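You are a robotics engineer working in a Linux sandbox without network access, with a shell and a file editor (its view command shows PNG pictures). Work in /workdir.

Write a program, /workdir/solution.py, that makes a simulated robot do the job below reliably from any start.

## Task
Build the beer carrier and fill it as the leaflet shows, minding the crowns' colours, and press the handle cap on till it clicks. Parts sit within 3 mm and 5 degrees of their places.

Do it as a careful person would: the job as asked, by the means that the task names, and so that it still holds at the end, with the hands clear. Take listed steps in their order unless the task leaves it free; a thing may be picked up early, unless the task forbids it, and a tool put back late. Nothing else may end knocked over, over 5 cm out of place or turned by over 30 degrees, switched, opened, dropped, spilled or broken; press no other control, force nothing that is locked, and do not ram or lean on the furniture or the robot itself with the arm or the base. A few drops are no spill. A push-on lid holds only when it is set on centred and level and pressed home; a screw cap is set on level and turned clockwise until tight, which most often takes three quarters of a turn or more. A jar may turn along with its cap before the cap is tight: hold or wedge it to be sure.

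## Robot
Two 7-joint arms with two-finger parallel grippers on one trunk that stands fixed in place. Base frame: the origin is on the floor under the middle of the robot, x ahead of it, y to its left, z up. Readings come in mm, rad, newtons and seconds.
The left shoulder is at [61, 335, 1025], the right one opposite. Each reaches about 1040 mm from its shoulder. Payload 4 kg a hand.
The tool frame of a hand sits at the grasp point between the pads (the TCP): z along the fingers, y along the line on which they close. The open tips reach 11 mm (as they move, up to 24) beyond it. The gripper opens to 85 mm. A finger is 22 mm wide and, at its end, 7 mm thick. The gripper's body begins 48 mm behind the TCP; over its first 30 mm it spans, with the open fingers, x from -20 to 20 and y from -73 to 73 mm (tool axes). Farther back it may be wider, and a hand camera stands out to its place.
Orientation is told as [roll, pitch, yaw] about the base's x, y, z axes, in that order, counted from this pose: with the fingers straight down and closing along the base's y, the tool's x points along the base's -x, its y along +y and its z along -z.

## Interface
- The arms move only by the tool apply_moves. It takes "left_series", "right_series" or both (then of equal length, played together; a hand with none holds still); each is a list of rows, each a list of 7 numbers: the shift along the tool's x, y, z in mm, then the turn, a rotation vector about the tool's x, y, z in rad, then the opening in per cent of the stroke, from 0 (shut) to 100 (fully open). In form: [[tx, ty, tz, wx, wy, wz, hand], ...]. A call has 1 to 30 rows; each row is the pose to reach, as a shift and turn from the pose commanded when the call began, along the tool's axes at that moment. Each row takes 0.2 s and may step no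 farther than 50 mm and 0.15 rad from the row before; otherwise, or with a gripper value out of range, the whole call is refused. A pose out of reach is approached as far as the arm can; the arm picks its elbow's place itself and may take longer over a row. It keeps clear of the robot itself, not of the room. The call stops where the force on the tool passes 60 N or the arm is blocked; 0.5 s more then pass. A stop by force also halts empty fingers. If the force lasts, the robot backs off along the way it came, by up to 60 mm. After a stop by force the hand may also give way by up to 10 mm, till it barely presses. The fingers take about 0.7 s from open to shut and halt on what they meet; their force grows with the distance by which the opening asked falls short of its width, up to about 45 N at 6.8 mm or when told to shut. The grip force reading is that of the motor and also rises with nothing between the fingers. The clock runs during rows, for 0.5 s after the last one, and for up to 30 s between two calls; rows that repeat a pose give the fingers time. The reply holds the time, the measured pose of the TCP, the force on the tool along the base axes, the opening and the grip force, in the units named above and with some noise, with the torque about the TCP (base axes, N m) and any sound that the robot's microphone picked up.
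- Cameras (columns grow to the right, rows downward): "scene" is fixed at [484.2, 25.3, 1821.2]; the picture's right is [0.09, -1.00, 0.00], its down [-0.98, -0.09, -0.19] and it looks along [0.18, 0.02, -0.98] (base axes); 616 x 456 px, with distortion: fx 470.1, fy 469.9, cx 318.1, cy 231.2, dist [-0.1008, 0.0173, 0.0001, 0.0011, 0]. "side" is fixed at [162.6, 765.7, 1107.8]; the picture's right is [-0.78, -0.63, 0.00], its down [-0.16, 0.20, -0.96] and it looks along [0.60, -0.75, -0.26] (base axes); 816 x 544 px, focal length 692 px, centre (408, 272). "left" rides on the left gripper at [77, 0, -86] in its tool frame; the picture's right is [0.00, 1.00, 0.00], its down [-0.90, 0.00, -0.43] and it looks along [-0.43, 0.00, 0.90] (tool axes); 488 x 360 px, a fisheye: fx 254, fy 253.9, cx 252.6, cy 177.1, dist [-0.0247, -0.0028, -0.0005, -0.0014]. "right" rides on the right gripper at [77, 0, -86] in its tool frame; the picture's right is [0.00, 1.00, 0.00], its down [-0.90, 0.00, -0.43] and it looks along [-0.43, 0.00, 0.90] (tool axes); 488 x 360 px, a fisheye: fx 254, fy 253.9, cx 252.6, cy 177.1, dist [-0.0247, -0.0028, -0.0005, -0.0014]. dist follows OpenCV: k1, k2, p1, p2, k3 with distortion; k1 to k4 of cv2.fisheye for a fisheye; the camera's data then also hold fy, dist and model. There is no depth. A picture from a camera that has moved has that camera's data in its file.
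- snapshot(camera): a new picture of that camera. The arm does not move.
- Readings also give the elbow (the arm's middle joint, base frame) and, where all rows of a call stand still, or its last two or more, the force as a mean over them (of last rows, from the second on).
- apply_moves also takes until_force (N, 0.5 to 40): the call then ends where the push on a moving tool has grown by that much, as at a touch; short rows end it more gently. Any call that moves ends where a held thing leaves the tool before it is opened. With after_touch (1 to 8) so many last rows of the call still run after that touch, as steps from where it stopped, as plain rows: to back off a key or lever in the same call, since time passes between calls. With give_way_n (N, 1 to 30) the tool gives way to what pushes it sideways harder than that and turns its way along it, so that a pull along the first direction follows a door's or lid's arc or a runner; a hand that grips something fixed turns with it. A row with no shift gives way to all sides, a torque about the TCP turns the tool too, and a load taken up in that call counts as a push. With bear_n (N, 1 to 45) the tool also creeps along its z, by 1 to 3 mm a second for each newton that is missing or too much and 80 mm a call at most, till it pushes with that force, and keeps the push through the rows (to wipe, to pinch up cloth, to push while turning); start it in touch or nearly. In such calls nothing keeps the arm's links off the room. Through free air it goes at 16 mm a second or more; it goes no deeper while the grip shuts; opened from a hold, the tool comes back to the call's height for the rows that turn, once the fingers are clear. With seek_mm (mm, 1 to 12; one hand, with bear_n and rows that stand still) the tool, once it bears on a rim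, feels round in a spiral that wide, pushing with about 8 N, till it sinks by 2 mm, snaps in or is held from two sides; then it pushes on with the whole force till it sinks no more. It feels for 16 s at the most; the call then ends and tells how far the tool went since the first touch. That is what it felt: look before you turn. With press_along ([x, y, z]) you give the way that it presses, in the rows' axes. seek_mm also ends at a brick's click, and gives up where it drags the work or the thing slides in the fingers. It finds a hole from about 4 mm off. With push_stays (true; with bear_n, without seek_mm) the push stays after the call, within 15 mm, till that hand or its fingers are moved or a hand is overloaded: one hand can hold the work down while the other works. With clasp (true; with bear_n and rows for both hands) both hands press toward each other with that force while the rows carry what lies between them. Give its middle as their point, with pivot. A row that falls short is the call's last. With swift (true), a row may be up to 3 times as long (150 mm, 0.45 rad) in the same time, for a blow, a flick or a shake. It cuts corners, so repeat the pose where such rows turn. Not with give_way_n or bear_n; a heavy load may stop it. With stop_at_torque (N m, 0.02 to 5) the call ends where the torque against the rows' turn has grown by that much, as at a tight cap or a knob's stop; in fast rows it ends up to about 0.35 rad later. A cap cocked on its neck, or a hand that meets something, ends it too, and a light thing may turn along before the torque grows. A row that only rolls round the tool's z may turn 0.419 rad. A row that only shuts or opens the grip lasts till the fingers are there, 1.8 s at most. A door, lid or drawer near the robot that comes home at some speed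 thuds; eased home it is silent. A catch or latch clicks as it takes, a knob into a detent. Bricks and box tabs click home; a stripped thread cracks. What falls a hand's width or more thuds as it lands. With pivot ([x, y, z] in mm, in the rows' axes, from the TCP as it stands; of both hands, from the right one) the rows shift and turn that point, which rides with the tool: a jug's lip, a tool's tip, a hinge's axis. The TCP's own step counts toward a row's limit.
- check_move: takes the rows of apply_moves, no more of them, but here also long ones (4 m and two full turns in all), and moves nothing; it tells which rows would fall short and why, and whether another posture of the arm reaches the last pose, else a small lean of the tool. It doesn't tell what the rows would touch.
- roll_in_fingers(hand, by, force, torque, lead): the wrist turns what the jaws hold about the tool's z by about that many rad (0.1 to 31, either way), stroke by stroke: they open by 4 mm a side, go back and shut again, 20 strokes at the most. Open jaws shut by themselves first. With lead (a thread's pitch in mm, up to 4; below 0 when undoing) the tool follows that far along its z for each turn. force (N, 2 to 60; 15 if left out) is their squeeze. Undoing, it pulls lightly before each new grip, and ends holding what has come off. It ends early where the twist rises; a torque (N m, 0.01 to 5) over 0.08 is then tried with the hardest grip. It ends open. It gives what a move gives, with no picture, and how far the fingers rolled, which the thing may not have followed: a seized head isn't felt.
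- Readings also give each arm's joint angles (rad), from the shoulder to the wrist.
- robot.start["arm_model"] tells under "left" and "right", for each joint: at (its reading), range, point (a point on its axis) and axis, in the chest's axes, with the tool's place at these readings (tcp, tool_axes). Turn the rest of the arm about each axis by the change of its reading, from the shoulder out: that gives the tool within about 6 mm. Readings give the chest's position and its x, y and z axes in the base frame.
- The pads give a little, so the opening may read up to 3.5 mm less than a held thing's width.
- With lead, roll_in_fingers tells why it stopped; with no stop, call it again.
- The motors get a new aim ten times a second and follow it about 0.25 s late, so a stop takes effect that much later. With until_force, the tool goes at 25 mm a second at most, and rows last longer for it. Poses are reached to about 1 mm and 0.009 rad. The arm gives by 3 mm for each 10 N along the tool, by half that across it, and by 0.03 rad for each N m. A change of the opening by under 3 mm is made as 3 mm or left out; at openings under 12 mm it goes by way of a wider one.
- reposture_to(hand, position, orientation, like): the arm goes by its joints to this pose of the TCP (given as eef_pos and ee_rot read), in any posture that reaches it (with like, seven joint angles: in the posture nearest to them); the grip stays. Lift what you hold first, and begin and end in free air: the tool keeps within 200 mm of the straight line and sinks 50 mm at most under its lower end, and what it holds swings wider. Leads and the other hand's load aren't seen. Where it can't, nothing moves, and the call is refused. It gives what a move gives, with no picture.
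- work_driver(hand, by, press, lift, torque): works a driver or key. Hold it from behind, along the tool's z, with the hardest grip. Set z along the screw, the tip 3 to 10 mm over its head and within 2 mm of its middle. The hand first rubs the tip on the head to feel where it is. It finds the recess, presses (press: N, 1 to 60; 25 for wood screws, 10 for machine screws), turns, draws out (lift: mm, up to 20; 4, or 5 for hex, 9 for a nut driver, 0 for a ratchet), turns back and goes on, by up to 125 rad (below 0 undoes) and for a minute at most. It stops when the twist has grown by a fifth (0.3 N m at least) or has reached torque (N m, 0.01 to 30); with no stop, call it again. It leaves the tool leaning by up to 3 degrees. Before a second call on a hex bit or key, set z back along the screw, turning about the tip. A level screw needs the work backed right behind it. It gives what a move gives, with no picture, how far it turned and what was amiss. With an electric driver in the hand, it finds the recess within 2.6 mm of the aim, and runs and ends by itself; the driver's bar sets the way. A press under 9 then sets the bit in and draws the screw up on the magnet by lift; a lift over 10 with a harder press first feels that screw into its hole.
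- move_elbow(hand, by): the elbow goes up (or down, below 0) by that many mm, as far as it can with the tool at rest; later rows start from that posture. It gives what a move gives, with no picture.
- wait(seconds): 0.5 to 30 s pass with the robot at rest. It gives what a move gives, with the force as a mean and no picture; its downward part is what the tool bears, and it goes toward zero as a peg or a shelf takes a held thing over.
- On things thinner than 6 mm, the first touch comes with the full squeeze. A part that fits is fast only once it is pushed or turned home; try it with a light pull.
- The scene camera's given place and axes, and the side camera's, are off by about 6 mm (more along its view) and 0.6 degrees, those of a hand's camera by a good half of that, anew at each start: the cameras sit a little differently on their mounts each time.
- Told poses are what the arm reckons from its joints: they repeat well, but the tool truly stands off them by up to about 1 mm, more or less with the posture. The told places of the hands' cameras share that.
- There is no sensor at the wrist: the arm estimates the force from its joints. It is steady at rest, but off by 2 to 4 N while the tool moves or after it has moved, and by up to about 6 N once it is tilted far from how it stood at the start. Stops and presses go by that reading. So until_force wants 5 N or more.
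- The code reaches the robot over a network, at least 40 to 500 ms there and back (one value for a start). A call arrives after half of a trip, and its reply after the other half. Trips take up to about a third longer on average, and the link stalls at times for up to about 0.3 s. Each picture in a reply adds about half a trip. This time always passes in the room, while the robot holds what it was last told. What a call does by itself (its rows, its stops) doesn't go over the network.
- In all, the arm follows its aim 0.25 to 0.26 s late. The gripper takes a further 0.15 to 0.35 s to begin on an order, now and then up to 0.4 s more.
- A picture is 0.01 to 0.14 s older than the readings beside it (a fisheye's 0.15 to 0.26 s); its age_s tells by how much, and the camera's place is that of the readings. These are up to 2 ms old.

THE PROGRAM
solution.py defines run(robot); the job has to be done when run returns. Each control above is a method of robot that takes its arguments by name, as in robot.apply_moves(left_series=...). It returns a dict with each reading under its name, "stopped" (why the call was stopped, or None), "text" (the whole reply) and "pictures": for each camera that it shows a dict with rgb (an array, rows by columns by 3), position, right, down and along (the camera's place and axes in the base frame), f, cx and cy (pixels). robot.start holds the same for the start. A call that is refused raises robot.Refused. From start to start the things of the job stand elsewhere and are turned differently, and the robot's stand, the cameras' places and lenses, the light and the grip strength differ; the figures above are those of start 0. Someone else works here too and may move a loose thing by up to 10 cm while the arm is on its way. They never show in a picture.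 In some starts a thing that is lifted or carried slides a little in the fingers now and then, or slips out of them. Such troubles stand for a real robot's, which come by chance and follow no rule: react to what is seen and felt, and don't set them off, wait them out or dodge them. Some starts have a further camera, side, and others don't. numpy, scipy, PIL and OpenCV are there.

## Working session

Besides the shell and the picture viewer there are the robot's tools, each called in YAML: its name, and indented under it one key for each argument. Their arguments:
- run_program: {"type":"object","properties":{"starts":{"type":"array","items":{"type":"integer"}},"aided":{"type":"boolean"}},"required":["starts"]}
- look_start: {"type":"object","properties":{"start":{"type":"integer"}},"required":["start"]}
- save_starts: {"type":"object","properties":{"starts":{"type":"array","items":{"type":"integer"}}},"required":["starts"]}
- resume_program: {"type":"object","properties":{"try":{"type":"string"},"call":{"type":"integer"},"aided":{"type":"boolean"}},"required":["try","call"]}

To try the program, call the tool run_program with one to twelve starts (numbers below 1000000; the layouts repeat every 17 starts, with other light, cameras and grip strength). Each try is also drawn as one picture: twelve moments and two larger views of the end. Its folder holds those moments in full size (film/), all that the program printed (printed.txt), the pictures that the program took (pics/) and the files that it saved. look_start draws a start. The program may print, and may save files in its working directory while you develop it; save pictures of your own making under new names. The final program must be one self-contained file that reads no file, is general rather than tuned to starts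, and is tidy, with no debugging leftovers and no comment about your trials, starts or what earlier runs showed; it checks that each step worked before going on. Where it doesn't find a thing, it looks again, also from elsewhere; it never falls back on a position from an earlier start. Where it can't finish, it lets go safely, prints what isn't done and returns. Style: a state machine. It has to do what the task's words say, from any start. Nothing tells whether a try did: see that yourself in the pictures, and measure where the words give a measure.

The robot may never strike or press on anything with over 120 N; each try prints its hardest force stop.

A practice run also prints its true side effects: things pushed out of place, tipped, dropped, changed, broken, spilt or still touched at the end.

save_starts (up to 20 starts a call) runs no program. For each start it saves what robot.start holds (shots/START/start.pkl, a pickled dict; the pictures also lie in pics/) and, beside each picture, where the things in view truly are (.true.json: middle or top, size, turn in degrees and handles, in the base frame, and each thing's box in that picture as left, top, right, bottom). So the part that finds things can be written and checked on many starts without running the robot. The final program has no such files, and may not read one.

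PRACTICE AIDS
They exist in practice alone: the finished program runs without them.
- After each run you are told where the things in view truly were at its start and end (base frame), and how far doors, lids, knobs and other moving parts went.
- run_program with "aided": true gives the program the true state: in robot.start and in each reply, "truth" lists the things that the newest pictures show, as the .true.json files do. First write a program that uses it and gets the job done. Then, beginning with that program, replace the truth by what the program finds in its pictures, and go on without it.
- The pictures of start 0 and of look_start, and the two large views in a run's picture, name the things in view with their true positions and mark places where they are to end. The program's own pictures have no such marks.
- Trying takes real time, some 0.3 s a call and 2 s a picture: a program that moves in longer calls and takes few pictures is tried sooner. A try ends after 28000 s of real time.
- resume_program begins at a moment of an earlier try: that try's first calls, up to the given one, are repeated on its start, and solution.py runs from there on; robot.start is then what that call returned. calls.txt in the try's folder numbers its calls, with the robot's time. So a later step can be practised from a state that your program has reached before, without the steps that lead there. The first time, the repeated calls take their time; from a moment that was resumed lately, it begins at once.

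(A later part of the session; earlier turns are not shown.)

```bash
cd /workdir/dev; cat p5_arms.py p6_kit.py
```

```text
# ----------------------------------------------------------------------------
# Arms: kinematics, clearance and moves
# ----------------------------------------------------------------------------

class Trouble(Exception):
    """A step did not work as it should; it may be tried again."""


class Slipped(Trouble):
    """The thing in the hand has left it."""


class NoWay(Trouble):
    """An arm finds no clear way to where it is wanted."""


def euler_rotation(axis, angles):
    return Rotation.from_euler(axis, np.reshape(angles, (-1, 1))).as_matrix()


class Kinematics:
    """The seven-joint arm; every method takes many postures or poses at once."""

    def __init__(self, start, hand):
        model, chest = start["arm_model"][hand], np.array(start["chest position"])
        self.home, self.limits = np.array(model["at"]), np.array(model["range"])
        self.points, self.axes = np.array(model["point"]) + chest, unit(np.array(model["axis"]))
        self.tool = pose(np.array(model["tcp"]) + chest,
                         Rotation.from_matrix(np.array(model["tool_axes"]).T).as_matrix())
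        self.cross = np.cross(self.axes[:, None], np.eye(3)).transpose(0, 2, 1)
        tool, points, axes = (a[0] for a in self.forward(np.zeros((1, 7))))
        self.senses = np.sign(axes[:, 1] + axes[:, 2])
        self.shoulder, self.stretched = points[1], tool[:3, :3]
        self.upper, self.fore, self.hand = np.diff([points[1, 2], points[3, 2], points[5, 2], tool[2, 3]])

    def forward(self, postures):
        """Tool poses, and a point on each joint's axis with that axis."""
        count = len(postures)
        rotation, origin = np.tile(np.eye(3), (count, 1, 1)), np.zeros((count, 3))
        points, axes = np.empty((count, 7, 3)), np.empty((count, 7, 3))
        for i in range(7):
            points[:, i], axes[:, i] = rotation @ self.points[i] + origin, rotation @ self.axes[i]
            angle = (postures[:, i] - self.home[i])[:, None, None]
            k = self.cross[i]
            rotation = rotation @ (np.eye(3) + np.sin(angle) * k + (1 - np.cos(angle)) * (k @ k))
            origin = points[:, i] - rotation @ self.points[i]
        tools = np.tile(np.eye(4), (count, 1, 1))
        tools[:, :3, :3], tools[:, :3, 3] = rotation @ self.tool[:3, :3], rotation @ self.tool[:3, 3] + origin
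        return tools, points, axes

    def reach(self, postures, goal, rounds=3):
        """Move the joints as little as it takes to the goal, as the arm itself does; also tells success."""
        for done in range(rounds + 1):
            tools, points, axes = self.forward(postures)
            turns = Rotation.from_matrix(goal[:3, :3] @ tools[:, :3, :3].transpose(0, 2, 1)).as_rotvec()
            miss = np.c_[(goal[:3, 3] - tools[:, :3, 3]) / 300, turns]
            if done < rounds:
                slopes = np.concatenate([np.cross(axes, tools[:, None, :3, 3] - points) / 300, axes], 2)
                gram = slopes.transpose(0, 2, 1) @ slopes + 2e-4 * np.eye(6)
                postures = postures + (slopes @ np.linalg.solve(gram, miss[..., None]))[..., 0]
        inside = ((postures > self.limits[:, 0] + 0.06) & (postures < self.limits[:, 1] - 0.06)).all(1)
        return postures, inside & (np.linalg.norm(miss, axis=1) < 0.004)

    def spans(self, goal):
        """Whether the wrist lies within the arm's span for this tool pose."""
        return 200 < np.linalg.norm(goal[:3, 3] - self.hand * goal[:3, 2] - self.shoulder) < self.upper + self.fore - 14

    def postures(self, goal):
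        """Postures for a tool pose with the elbow on the upper side, the easiest first, and their strain."""
        if not self.spans(goal):
            return np.zeros((0, 7)), np.zeros(0)
        wrist = goal[:3, 3] - self.hand * goal[:3, 2]
        span = np.linalg.norm(wrist - self.shoulder)
        way = (wrist - self.shoulder) / span
        along = (span ** 2 + self.upper ** 2 - self.fore ** 2) / (2 * span)
        above = unit(UP - way[2] * way)
        swivel = np.radians([0, 15, -15, 30, -30, 45, -45, 65, -65])
        upper = along * way + math.sqrt(self.upper ** 2 - along ** 2) * (
            np.cos(swivel)[:, None] * above + np.sin(swivel)[:, None] * np.cross(way, above))
        q = np.zeros((len(swivel), 7))
        ahead = np.where(upper @ (way * [1, 1, 0]) < 0, -1, 1)
        q[:, 0] = np.arctan2(ahead * upper[:, 1], ahead * upper[:, 0])
        q[:, 1] = ahead * np.arccos(upper[:, 2] / self.upper)
        frame = euler_rotation("z", q[:, 0]) @ euler_rotation("y", q[:, 1])
        fore = np.einsum("nij,ni->nj", frame, (span * way - upper) / self.fore)
        q[:, 2], q[:, 3] = np.arctan2(fore[:, 1], fore[:, 0]), np.arccos(np.clip(fore[:, 2], -1, 1))
        frame = frame @ euler_rotation("z", q[:, 2]) @ euler_rotation("y", q[:, 3])
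        rest = frame.transpose(0, 2, 1) @ goal[:3, :3] @ self.stretched.T
        q[:, 4] = np.arctan2(rest[:, 1, 2], rest[:, 0, 2])
        q[:, 5] = np.arccos(np.clip(rest[:, 2, 2], -1, 1))
        q[:, 6] = np.arctan2(rest[:, 2, 1], -rest[:, 2, 0])
        q = np.vstack([q, q * [1, 1, 1, 1, 1, -1, 1] + [0, 0, 0, 0, np.pi, 0, np.pi]])
        q, reached = self.reach(wrap(q * self.senses, 2 * np.pi), goal)
        room = np.minimum(q - self.limits[:, 0], self.limits[:, 1] - q)
        strain = (np.tile(swivel, 2) ** 2 + 0.08 * q[:, 4] ** 2 + 0.3 * q[:, 2] ** 2
                  + 8 * (np.maximum(0.45 - room, 0) ** 2).sum(1)
                  + 10 * (np.maximum([0.7, 0.4] - np.abs(q[:, [3, 5]]), 0) ** 2).sum(1))
        order = [i for i in np.argsort(strain) if reached[i]]
        return q[order], strain[order]


def between(a, b, share):
    return a @ nudge(offset(a, b) * share)


def stations(poses, step):
    """Poses along the straight ways through the given ones, without the first."""
    found = []
    for a, b in zip(poses, poses[1:]):
        way = offset(a, b)
        turn_step = np.clip(step / 150, 0.02, 0.12)
        count = max(1, math.ceil(np.linalg.norm(way[:3]) / step), math.ceil(np.linalg.norm(way[3:]) / turn_step))
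        found += [a @ nudge(way * (i + 1) / count) for i in range(count)]
    return found


def placed(balls, poses):
    """The balls (rows of centre and radius) at each of the poses."""
    poses = np.asarray(poses)
    centres = balls[:, :3] @ poses[:, :3, :3].transpose(0, 2, 1) + poses[:, None, :3, 3]
    return np.c_[centres.reshape(-1, 3), np.tile(balls[:, 3], len(poses))]


def crowding(things, balls):
    """The least gap between things and balls (rows of centre and radius), told up to 30 mm."""
    return min([thing.clearance(balls) for thing in things] + [30.0])


class Arm:
    """One arm of the rig with its hand, and what that holds."""

    def __init__(self, rig, name, side):
        self.rig, self.name, self.side = rig, name, side
        self.kinematics = Kinematics(rig.reading, name)
        self.opening = min(100.0, self.gap / 0.85)
        self.aim = self.tool
        self.hand = Thing(name + " hand", gripper_solid(round(self.gap)), self.tool)
        self.held, self.width = None, 0.0

    @property
    def tool(self):
        axes = Rotation.from_euler("xyz", self.rig.reading[self.name + "_ee_rot"]).as_matrix() @ TOOL_AT_REST
        return pose(self.rig.reading[self.name + "_eef_pos"], axes)

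    @property
    def posture(self):
        return np.array(self.rig.reading[self.name + "_joint angles"], float)

    @property
    def gap(self):
        return self.rig.reading[self.name + "_finger_gap"]

    @property
    def force(self):
        return np.array(self.rig.reading[self.name + "_wrist_force"], float)

    @property
    def other(self):
        return self.rig.left if self is self.rig.right else self.rig.right

    # -- clearance --

    def balls(self, postures, gap=None, tools=None):
        """Balls that cover the hand and the arm in each posture."""
        reckoned, joints, _ = self.kinematics.forward(postures)
        tools = reckoned if tools is None else tools
        balls = [placed(gripper_balls(round(self.gap if gap is None else gap)), tools)]
        shares = np.linspace(0, 1, 9)[:, None, None]
        for a, b in ((5, 3), (3, 1)):
            centres = joints[:, a] * (1 - shares) + joints[:, b] * shares
            radii = np.broadcast_to(np.where(shares == 0, 66.0, 56.0), centres.shape[:2] + (1,))
            balls.append(np.concatenate([centres, radii], 2).reshape(-1, 4))
        return np.vstack(balls)

    def obstacles(self, spare=()):
        carried = self.hand.family
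        return [thing for thing in self.rig.things if thing not in carried and thing not in spare]

    def apart(self, balls):
        """The least gap between the balls and the other arm, less a margin."""
        theirs = self.other.balls(self.other.posture[None])
        theirs = np.vstack([theirs[theirs[:, 3] > 12], placed(FINGER_HULL, [self.other.tool])])
        near = ((balls[:, :3] > theirs[:, :3].min(0) - 160) & (balls[:, :3] < theirs[:, :3].max(0) + 160)).all(1)
        if not near.any():
            return 30.0
        return (cdist(balls[near, :3], theirs[:, :3]) - balls[near, 3:] - theirs[:, 3]).min() - 10

    def clearance(self, postures):
        """The least gap that the arm and its load leave in these postures."""
        balls = self.balls(postures)
        if self.held is not None:
            tools = self.kinematics.forward(postures)[0] @ inverse(self.tool)
            balls = np.vstack([balls, placed(self.held.solid.skin, tools @ self.held.pose)])
        return min(crowding(self.obstacles(), balls), self.apart(balls))

    def follow(self, posture, tools):
        """The postures that take the tool through the poses by small steps; None if it can't."""
        path = [posture[None]]
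        for tool in tools[1:]:
            following, reached = self.kinematics.reach(path[-1], tool, 2)
            if not reached[0] or np.abs(following - path[-1]).max() > 0.3:
                return None
            path.append(following)
        return np.vstack(path)

    def options(self, ways, gap=None, spare=(), margin=2.0, alone=False, near=None):
        """Yield cost, index and first posture of each way (a cost and poses to pass) that is clear, best first."""
        things, near = self.obstacles(spare), self.posture if near is None else near
        hand = gripper_balls(round(self.gap if gap is None else gap))
        ranked, paths = [], {}
        for index, (cost, poses) in enumerate(ways):
            if all(self.kinematics.spans(t) for t in poses):
                paths[index] = np.array([poses[0]] + stations(poses, 12.0))
                room = crowding(things, placed(hand, paths[index]))
                if room >= margin:
                    cost += 1.5 / (room - margin + 1)
                    ranked += [(cost + strain + 0.25 * np.abs(posture - near).max(), index, posture)
                               for posture, strain in zip(*self.kinematics.postures(poses[0]))]
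        for cost, index, posture in sorted(ranked, key=lambda entry: entry[0]):
            postures = self.follow(posture, paths[index])
            if postures is not None:
                balls = self.balls(postures, gap, paths[index])
                if crowding(things, balls) >= margin and (alone or self.apart(balls) >= margin):
                    yield cost, index, posture

    def route(self, goal, margin=12.0, wide=False):
        """Postures that lead to the goal posture by moves of the joints, or None."""
        ends = [self.posture, goal]
        levels = [min(margin, self.clearance(q[None]) - 1.5) for q in ends]
        if self.passable(*ends, *levels, margin):
            return goal[None]
        vias = itertools.chain(self.detours(*ends), self.scatter(*ends) if wide else ())
        nodes = np.array(ends + [q for q in vias if self.clearance(q[None]) > margin])
        places = self.kinematics.forward(nodes)[0][:, :3, 3]
        lengths = cdist(nodes, nodes, "chebyshev") + cdist(places, places) / 500 + 0.35
        lengths[0, 1] = np.inf
        checked = set()
        for _ in range(1200 if wide else 300):
            total, before = dijkstra(lengths, indices=0, return_predecessors=True)
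            if not np.isfinite(total[1]):
                break
            chain = [1]
            while chain[0] != 0:
                chain.insert(0, before[chain[0]])
            for a, b in sorted(zip(chain, chain[1:]), key=min):
                first, last = (levels[i] if i < 2 else margin for i in (a, b))
                if (a, b) not in checked and not self.passable(nodes[a], nodes[b], first, last, margin):
                    lengths[a, b] = np.inf
                    break
                checked.add((a, b))
            else:
                return nodes[chain[1:]]
        return None

    def scatter(self, first, last):
        """Postures strewn round the way between two others, with the hand slanted much as it is at the ends."""
        chance = np.random.default_rng(0)
        ends = self.kinematics.forward(np.array([first, last]))[0]
        for share in np.linspace(-0.3, 1.3, 90).clip(0, 1):
            like = first + share * (last - first)
            via = self.kinematics.forward(like[None])[0][0]
            lean = np.cross(via[:3, :3] @ between(*ends, share)[2, :3], UP)
            via[:3, :3] = Rotation.from_rotvec(lean + chance.normal(0, (0.06, 0.06, 0.25))).as_matrix() @ via[:3, :3]
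            via[:3, 3] = between(*ends, share)[:3, 3] + chance.uniform((-200, -90, -60), (60, 90, 220)) * chance.uniform(0.3, 1.2)
            postures, strain = self.kinematics.postures(via)
            if len(postures):
                yield postures[(np.abs(postures - like).sum(1) + 0.3 * strain).argmin()]

    def detours(self, first, last):
        """Postures above, behind and between two others."""
        ends = self.kinematics.forward(np.array([first, last]))[0]
        vias = []
        for like, end in zip((first, last), ends):
            vias += [(like, shift(x, 0, z) @ end) for x, z in (
                (0, 50), (0, 115), (-20, 165), (-60, 60), (-60, 190), (-150, 240), (-140, 10), (-130, -140))]
            vias += [(like, end @ shift(z=-70)), (like, shift(z=70) @ end @ shift(z=-120))]
        for share in (0.25, 0.5, 0.75):
            like = first + share * (last - first)
            middle = self.kinematics.forward(like[None])[0][0]
            middle[:3, 3] = between(*ends, share)[:3, 3]
            if self.held is not None:
                lean = np.cross(middle[:3, :3] @ between(*ends, share)[2, :3], UP)
                middle[:3, :3] = Rotation.from_rotvec(lean).as_matrix() @ middle[:3, :3]
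            vias += [(like, shift(x, 0, z) @ middle) for x, z in ((0, 30), (-60, 120), (-150, 200), (-170, 0), (-150, -90))]
        for like, via in vias:
            postures, strain = self.kinematics.postures(via)
            if len(postures):
                yield postures[(np.abs(postures - like).sum(1) + 0.3 * strain).argmin()]

    def passable(self, a, b, first, last, margin):
        """Whether the joints may go straight from a to b; near the ends smaller gaps will do."""
        coarse = self.kinematics.forward(a + np.linspace(0, 1, 9)[:, None] * (b - a))[0]
        places = coarse[:, :3, 3]
        straight = places[0] + np.linspace(0, 1, 9)[:, None] * (places[-1] - places[0])
        if np.linalg.norm(places - straight, axis=1).max() > 150 or places[:, 2].min() < straight[:, 2].min() - 35:
            return False
        if self.held is not None:
            ups = (coarse @ self.held.seat)[:, :3, :3].transpose(0, 2, 1) @ UP
            swing = np.arccos(np.clip(ups @ ups[[0, -1]].T, -1, 1))
            if swing.sum(1).max() > swing[0, 1] + 0.45:
                return False
        length = np.linalg.norm(np.diff(places, axis=0), axis=1).sum() + 120 * np.abs(b - a).max()
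        shares = np.linspace(0, 1, int(length / 14) + 3)
        path = a + shares[:, None] * (b - a)
        zones = np.where(shares * length < 45, 0, np.where((1 - shares) * length < 45, 2, 1))
        return all(self.clearance(path[zones == zone]) >= least
                   for zone, least in ((1, margin), (0, min(first, last)), (2, last)) if (zones == zone).any())

    # -- moves --

    def travel(self, ways, gap=None, spare=(), margin=2.0, thorough=True):
        """Go to the beginning of the best of the ways that is clear; returns its index."""
        options = list(itertools.islice(self.options(ways, gap, spare, margin), 8))
        for wide in (False, True) if thorough else (False,):
            for _, index, posture in options[:4] if wide else options:
                chain = self.route(posture, wide=wide)
                if chain is not None:
                    goals = list(self.kinematics.forward(chain)[0][:-1]) + [ways[index][1][0]]
                    if all(self.swing(goal, like) for goal, like in zip(goals, chain)):
                        return index
        raise NoWay(f"the {self.name} arm finds no clear way")

    def swing(self, goal, like):
        """Go by the joints to a pose; tells whether the robot took the order."""
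        angles = Rotation.from_matrix(goal[:3, :3] @ TOOL_AT_REST).as_euler("xyz")
        try:
            self.rig.call("reposture_to", hand=self.name, position=goal[:3, 3].tolist(),
                          orientation=angles.tolist(), like=like.tolist())
        except self.rig.robot.Refused:
            return False
        arrived = np.linalg.norm(self.tool[:3, 3] - goal[:3, 3]) < 4 and not self.rig.reading["stopped"]
        self.aim = goal if arrived else self.tool
        self.check_hold()
        if not arrived:
            raise Trouble(f"the {self.name} arm was stopped on its way")
        return True

    def rows(self, poses):
        return {self.name + "_series": [offset(self.aim, t).tolist() + [self.opening] for t in poses]}

    def line(self, *goals, step=20.0, **guard):
        """Move straight through the poses, by step mm a row; tells whether the move ran to its end."""
        ahead = stations([self.aim, *goals], step)
        while ahead:
            poses, ahead = ahead[:30], ahead[30:]
            stopped = self.rig.call("apply_moves", **self.rows(poses), **guard)["stopped"]
            self.aim = self.got_to(poses) if stopped else poses[-1]
            self.check_hold()
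            if stopped:
                return False
        return True

    def got_to(self, poses):
        """The pose commanded after a stop: on the way, as far along as the tool got."""
        way = np.array([self.aim] + stations([self.aim, *poses], 0.1))
        misses = np.linalg.norm(way[:, :3, 3] - self.tool[:3, 3], axis=1)
        return way[misses.argmin()] if misses.min() < 4 else self.tool

    def open_to(self, gap):
        if abs(gap - 0.85 * self.opening) > 0.5 or abs(gap - self.gap) > 3:
            self.opening = min(100.0, gap / 0.85)
            self.rig.call("apply_moves", **self.rows([self.aim] * 2))

    def check_hold(self):
        if self.held is not None and self.gap < self.width - 4.0:
            thing, self.held = self.held, None
            thing.rest_on(None, thing.pose, LOOSE)
            raise Slipped(f"the {thing.name} slipped out of the {self.name} hand")


class Rig:
    """The robot, its newest readings and the things that are known to be round it."""

    def __init__(self, robot):
        self.robot, self.reading = robot, robot.start
        self.arms = self.left, self.right = Arm(self, "left", 1), Arm(self, "right", -1)
        self.mounts = {"left": np.eye(4), "right": np.eye(4)}
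        self.things = []
        self.at_rest, self.snaps = True, 0

    def call(self, control, **arguments):
        self.reading = getattr(self.robot, control)(**arguments)
        self.at_rest = control == "wait"
        self.snaps += any(line.startswith("heard") and ("snap" in line or "click" in line)
                          for line in self.reading["text"].splitlines())
        for arm in self.arms:
            arm.hand.solid = gripper_solid(round(arm.gap))
            arm.hand.move_to(arm.tool)
        return self.reading

    def together(self, goals):
        """Move both hands a short way at once."""
        rows = {}
        for arm, goal in goals.items():
            rows.update(arm.rows([between(arm.aim, goal, share) for share in (0.5, 1.0, 1.0)]))
        stopped = self.call("apply_moves", **rows)["stopped"]
        for arm, goal in goals.items():
            arm.aim = arm.tool if stopped else goal

    def rest(self):
        if not self.at_rest:
            self.call("wait", seconds=0.5)

    def view(self, arm):
        self.rest()
        picture = self.robot.snapshot(camera=arm.name)["pictures"][arm.name]
        view = View(arm.name, picture, self.mounts[arm.name])
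        view.hands = [Thing(each.hand.name, each.hand.solid, each.tool) for each in self.arms]
        return view
# ----------------------------------------------------------------------------
# How the parts are handled, and the leaflet's steps
# ----------------------------------------------------------------------------

Grip = collections.namedtuple("Grip", "cost tool width")
Kind = collections.namedtuple("Kind", "name solid symmetries grips slack lift leeway")

HALF_TURNS = [np.eye(4), turn("z", 180)]
SPINS = [turn("z", degrees) for degrees in range(0, 360, 20)]
ROLLS = [turn("x", degrees) for degrees in range(0, 360, 12)]


def tip_reach(tilt):
    """How far the fingertips' leading corner lies ahead of the TCP, measured level."""
    return 22 * math.sin(math.radians(tilt)) + 11 * math.cos(math.radians(tilt))


def top_grips(places, height, tilts, best, width):
    return [Grip(abs(tilt - best) / 30 + 0.2 * i, hand_pose((x, 0, height), 0, tilt), width)
            for i, x in enumerate(places) for tilt in tilts]


def peg_grips():
    """Beside a panel a peg is held by its narrow sides, leaning away; elsewhere its faces will do."""
    leaning = [Grip((tilt - 28) / 30, hand_pose((0, tip_reach(tilt) - 4.0, 49), 90, -tilt), 22) for tilt in (28, 34, 40)]
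    return leaning + top_grips((0,), 51, (0, 15, 30, 45), 15, 12)


FLOORS = Kind("floor", FLOOR, HALF_TURNS, [
    Grip(abs(tilt) / 40, hand_pose((x, 117 + 0.2 * abs(tilt), 31), azimuth, tilt), 30)
    for x in (TENON_X, -TENON_X) for azimuth, tilt in ((-90, 5), (-90, 20), (-90, 35), (90, -10), (90, -30))], 20, 0, 0)
PANELS = Kind("end panel", PANEL, HALF_TURNS, top_grips((0,), 232, (12, 20, 28, 36), 20, 9), 13, 45, 2.0)
RAILS = Kind("side rail", RAIL, HALF_TURNS, top_grips((0, -12), 54, (5, 15, 25), 15, 6), 16, 75, 2.5)
CROSS_DIVIDERS = Kind("cross divider", CROSS_DIVIDER, HALF_TURNS, top_grips((-30, -36), 56, (15, 25, 35), 25, 6), 16, 75, 2.5)
LONG_DIVIDERS = Kind("long divider", LONG_DIVIDER, HALF_TURNS, top_grips((0, -9), 54, (0, 10, 18), 10, 6), 16, 75, 2.5)
PEGS = Kind("peg", PEG, HALF_TURNS, peg_grips(), 11, 60, 2.5)
BOTTLES = Kind("bottle", BOTTLE, SPINS, top_grips((0,), 167, (0, 12, 24, 36), 12, 28), 22, 35, 2.7)
HANDLES = Kind("handle", HANDLE, ROLLS, [
    Grip(abs(tilt - 10) / 30, hand_pose((-3 - tip_reach(tilt), 0, 9), 0, tilt), 30) for tilt in (0, 10, 20, 30)], 14, 45, 2.5)
CAPS = Kind("cap", CAP, SPINS, top_grips((0,), 27, (0, 12), 0, 30), 16, 45, 4.0)


class Part(Thing):
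    """A thing that the hands move."""

    def __init__(self, kind, anchor=None, seat=np.eye(4), play=LOOSE):
        super().__init__(kind.name, kind.solid)
        self.kind, self.colour = kind, None
        self.pose = self.rest_on(anchor, seat, play).expected

    def relabel(self, symmetry):
        """Describe the same body by axes that are turned by one of its symmetries."""
        self.pose, self.seat, self.pivot = self.pose @ symmetry, self.seat @ symmetry, inverse(symmetry) @ self.pivot


class Step:
    """One part's way into the carrier: poses in the floor's frame, of which the last is its seat."""

    def __init__(self, name, kind, hands, seat, *leads, colour=None):
        self.name, self.kind, self.hands, self.colour = name, kind, hands, colour
        self.way = [lead @ seat for lead in leads] + [seat]
        self.part = None

    @property
    def seat(self):
        return self.way[-1]


def leaflet_steps():
    left, right, both = ("left",), ("right",), ("left", "right")
    ends, sides = (("right", -1), ("left", 1)), (("far", 1), ("near", -1))
    crowns = {"far": ("yellow", "black", "red"), "near": ("red", "black", "yellow")}
    steps = [Step(f"{end} end panel", PANELS, left, shift(0, y * PANEL_Y), shift(0, 42 * y, 14), shift(0, 42 * y, 1))
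             for end, y in ends]
    steps += [Step(f"{side} {end} peg", PEGS, (end,), shift(x * TENON_X, y * PEG_Y, 5), shift(0, 4 * y, 27), shift(z=23))
              for end, y in ends for side, x in sides]
    steps += [Step(f"{side} side rail", RAILS, left, upright((x * RAIL_X, 0, BOARD_Z), 90), shift(z=68))
              for side, x in sides]
    steps += [Step(f"{end} cross divider", CROSS_DIVIDERS, left, shift(0, y * CROSS_Y, BOARD_Z), shift(z=68))
              for end, y in ends]
    steps += [Step("long divider", LONG_DIVIDERS, left, upright((0, 0, BOARD_Z), 90),
                   shift(x=-75, z=72) @ turn("z", 20), shift(z=70) @ turn("z", 20), shift(z=68))]
    steps += [Step(f"{colour} bottle of the {side} row", BOTTLES, right, shift(x * RAIL_X / 2, y, FLOOR_TOP),
                   shift(x=-105 - x * RAIL_X / 2, y=-0.15 * y, z=94), shift(z=86), colour=colour)
              for side, x in sides for colour, y in zip(crowns[side], (65.9, 0, -65.9))]
    steps += [Step("handle", HANDLES, left, upright((0, PANEL_Y + 4.6, HANDLE_Z), -90), shift(y=243))]
    steps += [Step("handle cap", CAPS, right, shift(0, -PANEL_Y - 7.3, HANDLE_Z) @ turn("x", 90), shift(y=-30))]
    return steps
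```

```bash
cd /workdir/dev; cat p7_scene.py; sed -n 1,270p p8_job.py
```

```text
# ----------------------------------------------------------------------------
# The scene: where the things are, as the hand cameras tell
# ----------------------------------------------------------------------------

IN_HOLDER = (1.5, 0.4, 0.3, 0.005, 0.002, 0.004)
STANDING = (3.0, 3.0, 0.3, 0.002, 0.002, 0.05)
IN_HAND = (1.5, 0.25, 1.5, 0.005, 0.025, 0.005)
FITTED = (0.35, 0.35, 0.25, 0.004, 0.002, 0.003)
SURE, DOUBT = 0.55, 3.0


class Lost(Trouble):
    """A thing is not where it was."""

    def __init__(self, thing):
        super().__init__(f"the {thing.name} is not where it was")
        self.thing = thing


class Memory:
    """Where some things were at a moment."""

    def __init__(self, things):
        self.places = [(thing, thing.pose, thing.seat) for thing in things]

    def restore(self):
        for thing, place, seat in self.places:
            thing.pose, thing.seat = place, seat


class Scene:
    """The kit on its rack and mat, and the carrier as it grows on its floor."""

    def __init__(self, rig):
        self.rig = rig
        self.table, self.leaflet = Thing("table", TABLE), Thing("leaflet", LEAFLET, shift(890, 20, TABLE_Z))
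        self.floor, self.rack, self.mat = Part(FLOORS), Thing("rack", RACK), Thing("mat", MAT)
        boards = (PANELS, PANELS, RAILS, RAILS, LONG_DIVIDERS, CROSS_DIVIDERS, CROSS_DIVIDERS)
        self.parts = [Part(kind, self.rack, shift(0, y, TRAY_TOP), IN_HOLDER) for kind, y in zip(boards, RACK_ROWS)]
        self.parts += [Part(PEGS, self.mat, shift(PEG_COLUMN, y, TRAY_TOP), IN_HOLDER) for y in PEG_ROWS]
        self.parts += [Part(BOTTLES, self.mat, shift(x, y, TRAY_TOP), STANDING) for x in (20.5, 108.5) for y in (89.3, -0.8, -91)]
        self.parts += [Part(HANDLES, self.mat, upright((-129, 100.3, 29.5), -90), (2, 1, 1, 0.001, 0.005, 0.005)),
                       Part(CAPS, self.mat, shift(-69, -106, TRAY_TOP), STANDING)]
        self.things = [self.floor, self.rack, self.mat] + self.parts
        self.view_play = MOUNT_PLAY
        rig.things = [self.table, Thing("things not yet seen", Solid([block(550, 1250, -600, 640, 700, 1005)]))]

    def match(self, views, things):
        return agreement(views, things, self.things)[0]

    def settle(self, views, bases):
        """Fit the bases with their riders to the nearest edges in the views."""
        for view in views:
            view.pose = view.told @ view.mount
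        refine(views, [thing for base in bases for thing in base.family], self.things, self.view_play)
        for base in bases:
            base.seat = base.pose if base.anchor is None else inverse(base.anchor.pose) @ base.pose

    def fit(self, views, bases, reaches):
        """Fit each base where it is thought to be, or within reach of that where it fits clearly better."""
        for base in bases:
            for view in views:
                view.pose = view.told @ view.mount
            base.put(base.pose)
            lever = np.clip(0.3 * np.linalg.norm(np.diff(base.solid.box, axis=0)), 30, 140)
            spans = (base.play >= np.repeat((1.0, 0.02), 3)) / np.repeat((1.0, lever), 3)
            places = [base.pose] + [place for reach in reaches
                                    for place in search(views, base, self.things, reach * spans, 2 if base.riders else 3)]
            trials = []
            for place in places:
                base.put(place)
                self.settle(views, [base])
                trials.append((support(views, base.family, self.things) - (DOUBT if trials else 0), Memory(base.family)))
            max(trials, key=lambda trial: trial[0])[1].restore()
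        self.settle(views, bases)

    def follow(self, views, *bases):
        """Bring the bases up to date from the views; raises Lost for one that these don't bear out."""
        before = Memory([thing for base in bases for thing in base.family])
        self.fit(views, bases, (6.0, 16.0))
        for base in bases:
            if self.match(views, base.family) < SURE:
                before.restore()
                raise Lost(base)

    def find(self, view, base, stances, corners):
        """Search a rectangle of the table for a thing with its riders; tells whether it is there."""
        before, results = base.pose, []
        base.rest_on(None, before, LOOSE)
        for place in sweep([view], base, stances, corners, keep=4):
            base.put(place)
            self.fit([view], [base], (7.0,))
            results.append((self.match([view], base.family), base.pose))
        share, place = max(results, key=lambda result: result[0])
        base.put(place if share > 0.65 else before)
        if share > 0.65:
            self.fit([view], [base], (2.0,))
        return share > 0.65

    def calibrate(self, views, things):
        """Fit how the cameras sit on the hands along with the things, starting from the views as they lie."""
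        refine(views, things, self.things, VIEW_PLAY, self.rig.mounts)

    def adopt(self, views):
        """Fit the cameras' mounts and all things for good, and expect the things as they are seen."""
        self.view_play = VIEW_PLAY
        self.fit(views, [self.rack, self.mat], (10.0,))
        self.calibrate(views, self.things)
        for thing in self.things:
            thing.seat = thing.pose if thing.anchor is None else level(inverse(thing.anchor.pose) @ thing.pose, thing.seat)

    def crown_colour(self, views, bottle):
        """Read from the top or the skirt of the crown, in the view where glare pales it least."""
        top = np.c_[np.vstack([circle(8, corners=8), circle(3, corners=4)]), np.full(12, 170.5)]
        skirt = np.c_[circle(14.8, corners=24), np.full(24, 166.0)]
        colours = []
        for view, (points, normals) in itertools.product(views, ((top, UP), (skirt, unit(skirt * (1, 1, 0))))):
            points, eye = apply(bottle.pose, points), view.pose[:3, 3]
            pixels = view.project(points)
            seen = view.shows(pixels) & ((unit(eye - points) * (normals @ bottle.pose[:3, :3].T)).sum(1) > 0.4)
            seen &= ~np.any([thing.blocks(points, eye) for thing in view.hands + self.things], 0)
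            if seen.sum() >= 4:
                colours.append(np.median(view.colours(pixels[None])[0][seen], 0))
        if not colours:
            return None
        red, green, blue = max(colours, key=lambda colour: colour[0] - colour[2])
        if red - blue < 60:
            return "black"
        return "yellow" if green - blue > 0.45 * (red - blue) else "red"


def level(place, like):
    """The pose at the height and slant of another."""
    return upright((*place[:2, 3], like[2, 3]), heading(place @ inverse(like))) @ pose(rotation=like[:3, :3])
# ----------------------------------------------------------------------------
# The job as a state machine
# ----------------------------------------------------------------------------

Plan = collections.namedtuple("Plan", "cost arm part grip step margin")
MOST_TRIES = 6


class State(enum.Enum):
    """Each state is carried out by the job's method of that name, which returns the next state."""

    SURVEY = "survey"
    SET_FLOOR = "set_floor"
    CALIBRATE = "calibrate"
    READ_CROWNS = "read_crowns"
    CHOOSE = "choose"
    FETCH = "fetch"
    CARRY = "carry"
    ALIGN = "align"
    SLIDE_ON = "slide_on"
    LOWER = "lower"
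    THREAD = "thread"
    PRESS_CAP = "press_cap"
    PUSH_CAP = "push_cap"
    RELEASE = "release"
    CHECK = "check"
    REGRIP = "regrip"
    BACK_OUT = "back_out"
    SEARCH = "search"
    FINISH = "finish"
    INSPECT = "inspect"
    END = "end"


class Job:
    def __init__(self, robot):
        self.rig = Rig(robot)
        self.scene = Scene(self.rig)
        self.steps = leaflet_steps()
        self.state = State.SURVEY
        self.plan = self.pressing = self.lost = None
        self.calibrated = self.crowns_read = False
        self.tries = 0

    def run(self):
        while self.state is not State.END:
            self.advance()

    def advance(self):
        try:
            self.state = getattr(self, self.state.value)()
        except Trouble as trouble:
            self.state = self.recover(trouble)

    def recover(self, trouble):
        print(f"{self.state.value}: {trouble}")
        self.tries += 1
        if self.tries >= MOST_TRIES or isinstance(trouble, Slipped) or self.state in (State.FINISH, State.PRESS_CAP, State.PUSH_CAP, State.INSPECT):
            return State.END
        if isinstance(trouble, Lost) and trouble.thing.anchor not in (arm.hand for arm in self.rig.arms):
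            self.lost = trouble.thing
            return State.SEARCH
        if self.state in (State.SURVEY, State.SET_FLOOR, State.SEARCH, State.CHECK):
            return self.state
        if self.state in (State.ALIGN, State.SLIDE_ON, State.LOWER, State.THREAD):
            return State.BACK_OUT
        return self.resume()

    def note(self, remark, following):
        print(f"{self.state.value}: {remark}")
        self.tries += 1
        return following if self.tries < MOST_TRIES else State.END

    def resume(self):
        """The state with which the job goes on."""
        if not self.calibrated:
            return State.CALIBRATE
        if not self.crowns_read:
            return State.READ_CROWNS
        return State.CARRY if self.plan and self.arm.held is self.part and self.step.part is None else State.CHOOSE

    # -- getting about --

    def bring(self, arm, ways, gap=None, spare=(), margin=2.0):
        """Take the arm to the beginning of the best way, the other arm making room if need be."""
        best = next(arm.options(ways, gap, spare, margin, alone=True), None)
        if best is None:
            raise NoWay(f"the {arm.name} arm can't get there")
        try:
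            arm.travel([ways[best[1]]], gap, spare, margin, thorough=False)
            return best[1]
        except NoWay:
            if not self.busy(arm.other):
                self.park(arm.other)
            return arm.travel(ways, gap, spare, margin)

    def busy(self, arm):
        """Whether the arm holds a part in its seat."""
        return any(step.part is arm.held is not None for step in self.steps)

    def park(self, arm):
        self.stop_pressing(arm)
        slants = [arm.tool] if arm.held else [hand_pose((0, 0, 0), *slant) for slant in ((0, 20), (90, 0), (-90, 0), (180, -10))]
        arm.travel([(cost, [pose((x, arm.side * y, 1100), slant[:3, :3])])
                    for cost, x, y in ((0, 370, 430), (1, 470, 470), (1, 560, 500)) for slant in slants], margin=12)

    def viewpoints(self, target, distance, azimuth, tilt):
        return [(abs(aside) / 25 + abs(slant) / 25 + further / 100,
                 [looking(target, distance + further, azimuth + aside, min(tilt + slant, 85))])
                for aside in (0, -15, 15, -30, 30) for slant in (0, -15, 15) for further in (0, 50, 110)]

    def look(self, arm, target, distance, azimuth, tilt):
        self.stop_pressing(arm)
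        self.bring(arm, self.viewpoints(target, distance, azimuth, tilt), margin=12)
        return self.rig.view(arm)

    def press_floor(self, arm):
        """Hold the floor down with the shut fingertips."""
        if self.pressing is None:
            floor = self.scene.floor
            arm.open_to(0)
            touches = [(abs(tilt - 55) / 30 + abs(azimuth) / 40,
                        floor.pose @ hand_pose((-10, 0, FLOOR_TOP + tip_reach(90 - tilt)), azimuth, tilt))
                       for tilt in (55, 65, 45) for azimuth in (0, 15, -15)]
            ways = [(cost, [shift(z=25) @ touch, shift(z=3) @ touch]) for cost, touch in touches]
            above = ways[arm.travel(ways, spare=[floor])][1][0]
            self.scene.follow([self.rig.view(arm)], floor)
            self.pressing = arm
            arm.line(shift(z=-19) @ above, until_force=15)
            arm.line(shift(z=-30) @ above, step=2)
            if arm.tool[2, 3] < above[2, 3] - 28:
                raise Lost(floor)

    def stop_pressing(self, arm):
        if self.pressing is arm:
            self.pressing = None
            arm.line(shift(z=30) @ arm.aim)

    # -- finding the kit --

    def overview(self, arm):
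        """A picture from well above everything, from another place at each try."""
        self.stop_pressing(arm)
        again = self.tries % 3
        place = (480 - 25 * again, arm.side * (190 + 45 * again), 1045 + 25 * again)
        self.bring(arm, [(0, [hand_pose(place, -8 * again * arm.side, 42)])], margin=10)
        return self.rig.view(arm)

    def survey(self):
        scene = self.scene
        left, right = [self.overview(arm) for arm in self.rig.arms]
        for base, views, yaws, corners in (
                (scene.rack, [left], range(-16, 17, 4), ((580, 220), (840, 460))),
                (scene.mat, [right], range(-16, 17, 4), ((580, -400), (840, -160))),
                (scene.floor, [left, right], range(-45, 46, 5), ((560, -100), (820, 160)))):
            if not any(scene.find(view, base, [upright((0, 0, TABLE_Z), yaw) for yaw in yaws], corners) for view in views):
                raise Trouble(f"the {base.name} is not in sight")
        scene.settle([left], [scene.rack])
        scene.settle([right], [scene.mat])
        scene.calibrate([left, right], scene.rack.family + scene.mat.family)
        self.rig.things = [scene.table, scene.leaflet] + scene.things
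        return State.SET_FLOOR

    def search(self):
        """Look for a thing that somebody has moved."""
        scene, thing = self.scene, self.lost
        middle = thing.pose[:2, 3]
        stances = [shift(z=thing.pose[2, 3]) @ turn("z", yaw) @ pose(rotation=thing.pose[:3, :3]) for yaw in range(-45, 46, 5)]
        for arm in sorted(self.rig.arms, key=lambda arm: -arm.side * middle[1]):
            if arm.held is None and scene.find(self.overview(arm), thing, stances, (middle - 125, middle + 125)):
                break
        else:
            raise Trouble(f"the {thing.name} is not in sight")
        astray = offset(self.bench(), scene.floor.pose)
        if not scene.floor.riders and (np.linalg.norm(astray[:2]) > 6 or abs(astray[5]) > 0.06):
            return State.SET_FLOOR
        return self.resume()

    def bench(self):
        """Where both arms reach the carrier best: between rack and mat, level with their near parts."""
        left, right = apply(self.scene.rack.pose, (-100, -135, 0)), apply(self.scene.mat.pose, (-104, 135, 0))
        return shift(right[0], (left[1] + right[1]) / 2 - 5, TABLE_Z)

    def set_floor(self):
        floor, bench = self.scene.floor, self.bench()
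        ways = [(grip.cost, [floor.pose @ end @ grip.tool @ shift(z=-55), floor.pose @ end @ grip.tool, bench @ end @ grip.tool,
                             bench @ end @ grip.tool @ shift(z=-55)]) for end in HALF_TURNS for grip in FLOORS.grips]
        for arm in self.rig.arms:
            if arm.held is not None:
                self.park(arm)
        choices = [(best[0], best[1], arm) for arm in self.rig.arms if arm.held is None
                   for best in itertools.islice(arm.options(ways, 50, [floor], 3.0, alone=True), 1)]
        if not choices:
            raise NoWay("no tenon of the floor can be gripped")
        _, index, arm = min(choices, key=lambda choice: choice[0])
        grip = inverse(floor.pose) @ ways[index][1][1]
        arm.open_to(50)
        self.bring(arm, [ways[index]], spare=[floor])
        self.scene.follow([self.rig.view(arm)], floor)
        self.close_on(arm, floor.pose @ grip, 30)
        arm.line(bench @ grip, step=8, until_force=25)
        floor.put(level(arm.tool @ inverse(grip), bench))
        arm.open_to(50)
        arm.line(arm.aim @ shift(z=-55))
        self.scene.follow([self.rig.view(arm)], floor)
        return self.resume()

    def calibrate(self):
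        scene, views = self.scene, []
        middle = apply(scene.floor.pose, (20, 0, FLOOR_TOP))
        for arm, tray in ((self.rig.right, scene.mat), (self.rig.left, scene.rack)):
            arm.open_to(85)
            for target, distance, azimuth, tilt in (
                    (middle, 250, 50 * arm.side, 35), (middle, 220, 0, 72), (middle, 240, -60 * arm.side, 50),
                    ((middle + 2 * tray.pose[:3, 3]) / 3 + (30, 0, 30), 400, 0, 45)):
                views.append(self.look(arm, target, distance, azimuth, tilt))
                before = scene.floor.pose
                scene.follow(views[-1:], scene.floor)
                if len(views) > 1 and np.linalg.norm((scene.floor.pose - before)[:3, 3]) > 12:
                    raise Lost(scene.floor)
                for view in views[:-1]:
                    view.pose = scene.floor.pose @ inverse(before) @ view.pose
                scene.calibrate(views, [scene.floor])
        scene.adopt(views)
        self.calibrated, self.tries = True, 0
        return State.READ_CROWNS

    def read_crowns(self):
        scene, views = self.scene, []
        bottles = [part for part in scene.parts if part.kind is BOTTLES]
        for azimuth, tilt in ((-30, 35), (0, 50), (30, 35), (-70, 20)):
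            views.append(self.look(self.rig.right, apply(scene.mat.pose, (64, 0, 170)), 260, azimuth, tilt))
            scene.follow(views[-1:], scene.mat)
            for bottle in bottles:
                bottle.colour = scene.crown_colour(views, bottle)
            if collections.Counter(bottle.colour for bottle in bottles) == {"yellow": 2, "black": 2, "red": 2}:
                self.crowns_read = True
                return State.CHOOSE
        raise Trouble("the crowns' colours are not clear")

    # -- one part after the other --

    @property
    def arm(self):
        return self.plan.arm

    @property
    def part(self):
        return self.plan.part

    @property
    def step(self):
        return self.plan.step

    def ways_in(self, step, hold):
        """The hand's ways to the step's seat and back out, one for each symmetry of the part."""
        ways = []
        for symmetry in step.kind.symmetries:
            poses = [self.scene.floor.pose @ place @ symmetry @ inverse(hold) for place in step.way]
            ways.append((0, poses + [poses[-1] @ shift(z=-45)]))
        return ways

    def ways_from(self, part, grip):
        """The hand's ways to the part and up with it, one for each of its symmetries."""
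        grasps = [part.pose @ symmetry @ grip.tool for symmetry in part.kind.symmetries]
        return [(0, [grasp @ shift(z=-50), grasp, shift(z=part.kind.lift) @ grasp]) for grasp in grasps]

    def plan_for(self, step, parts, margin):
        """The best arm, part and grip that serve both for taking the part and for putting it in."""
        plans = []
```

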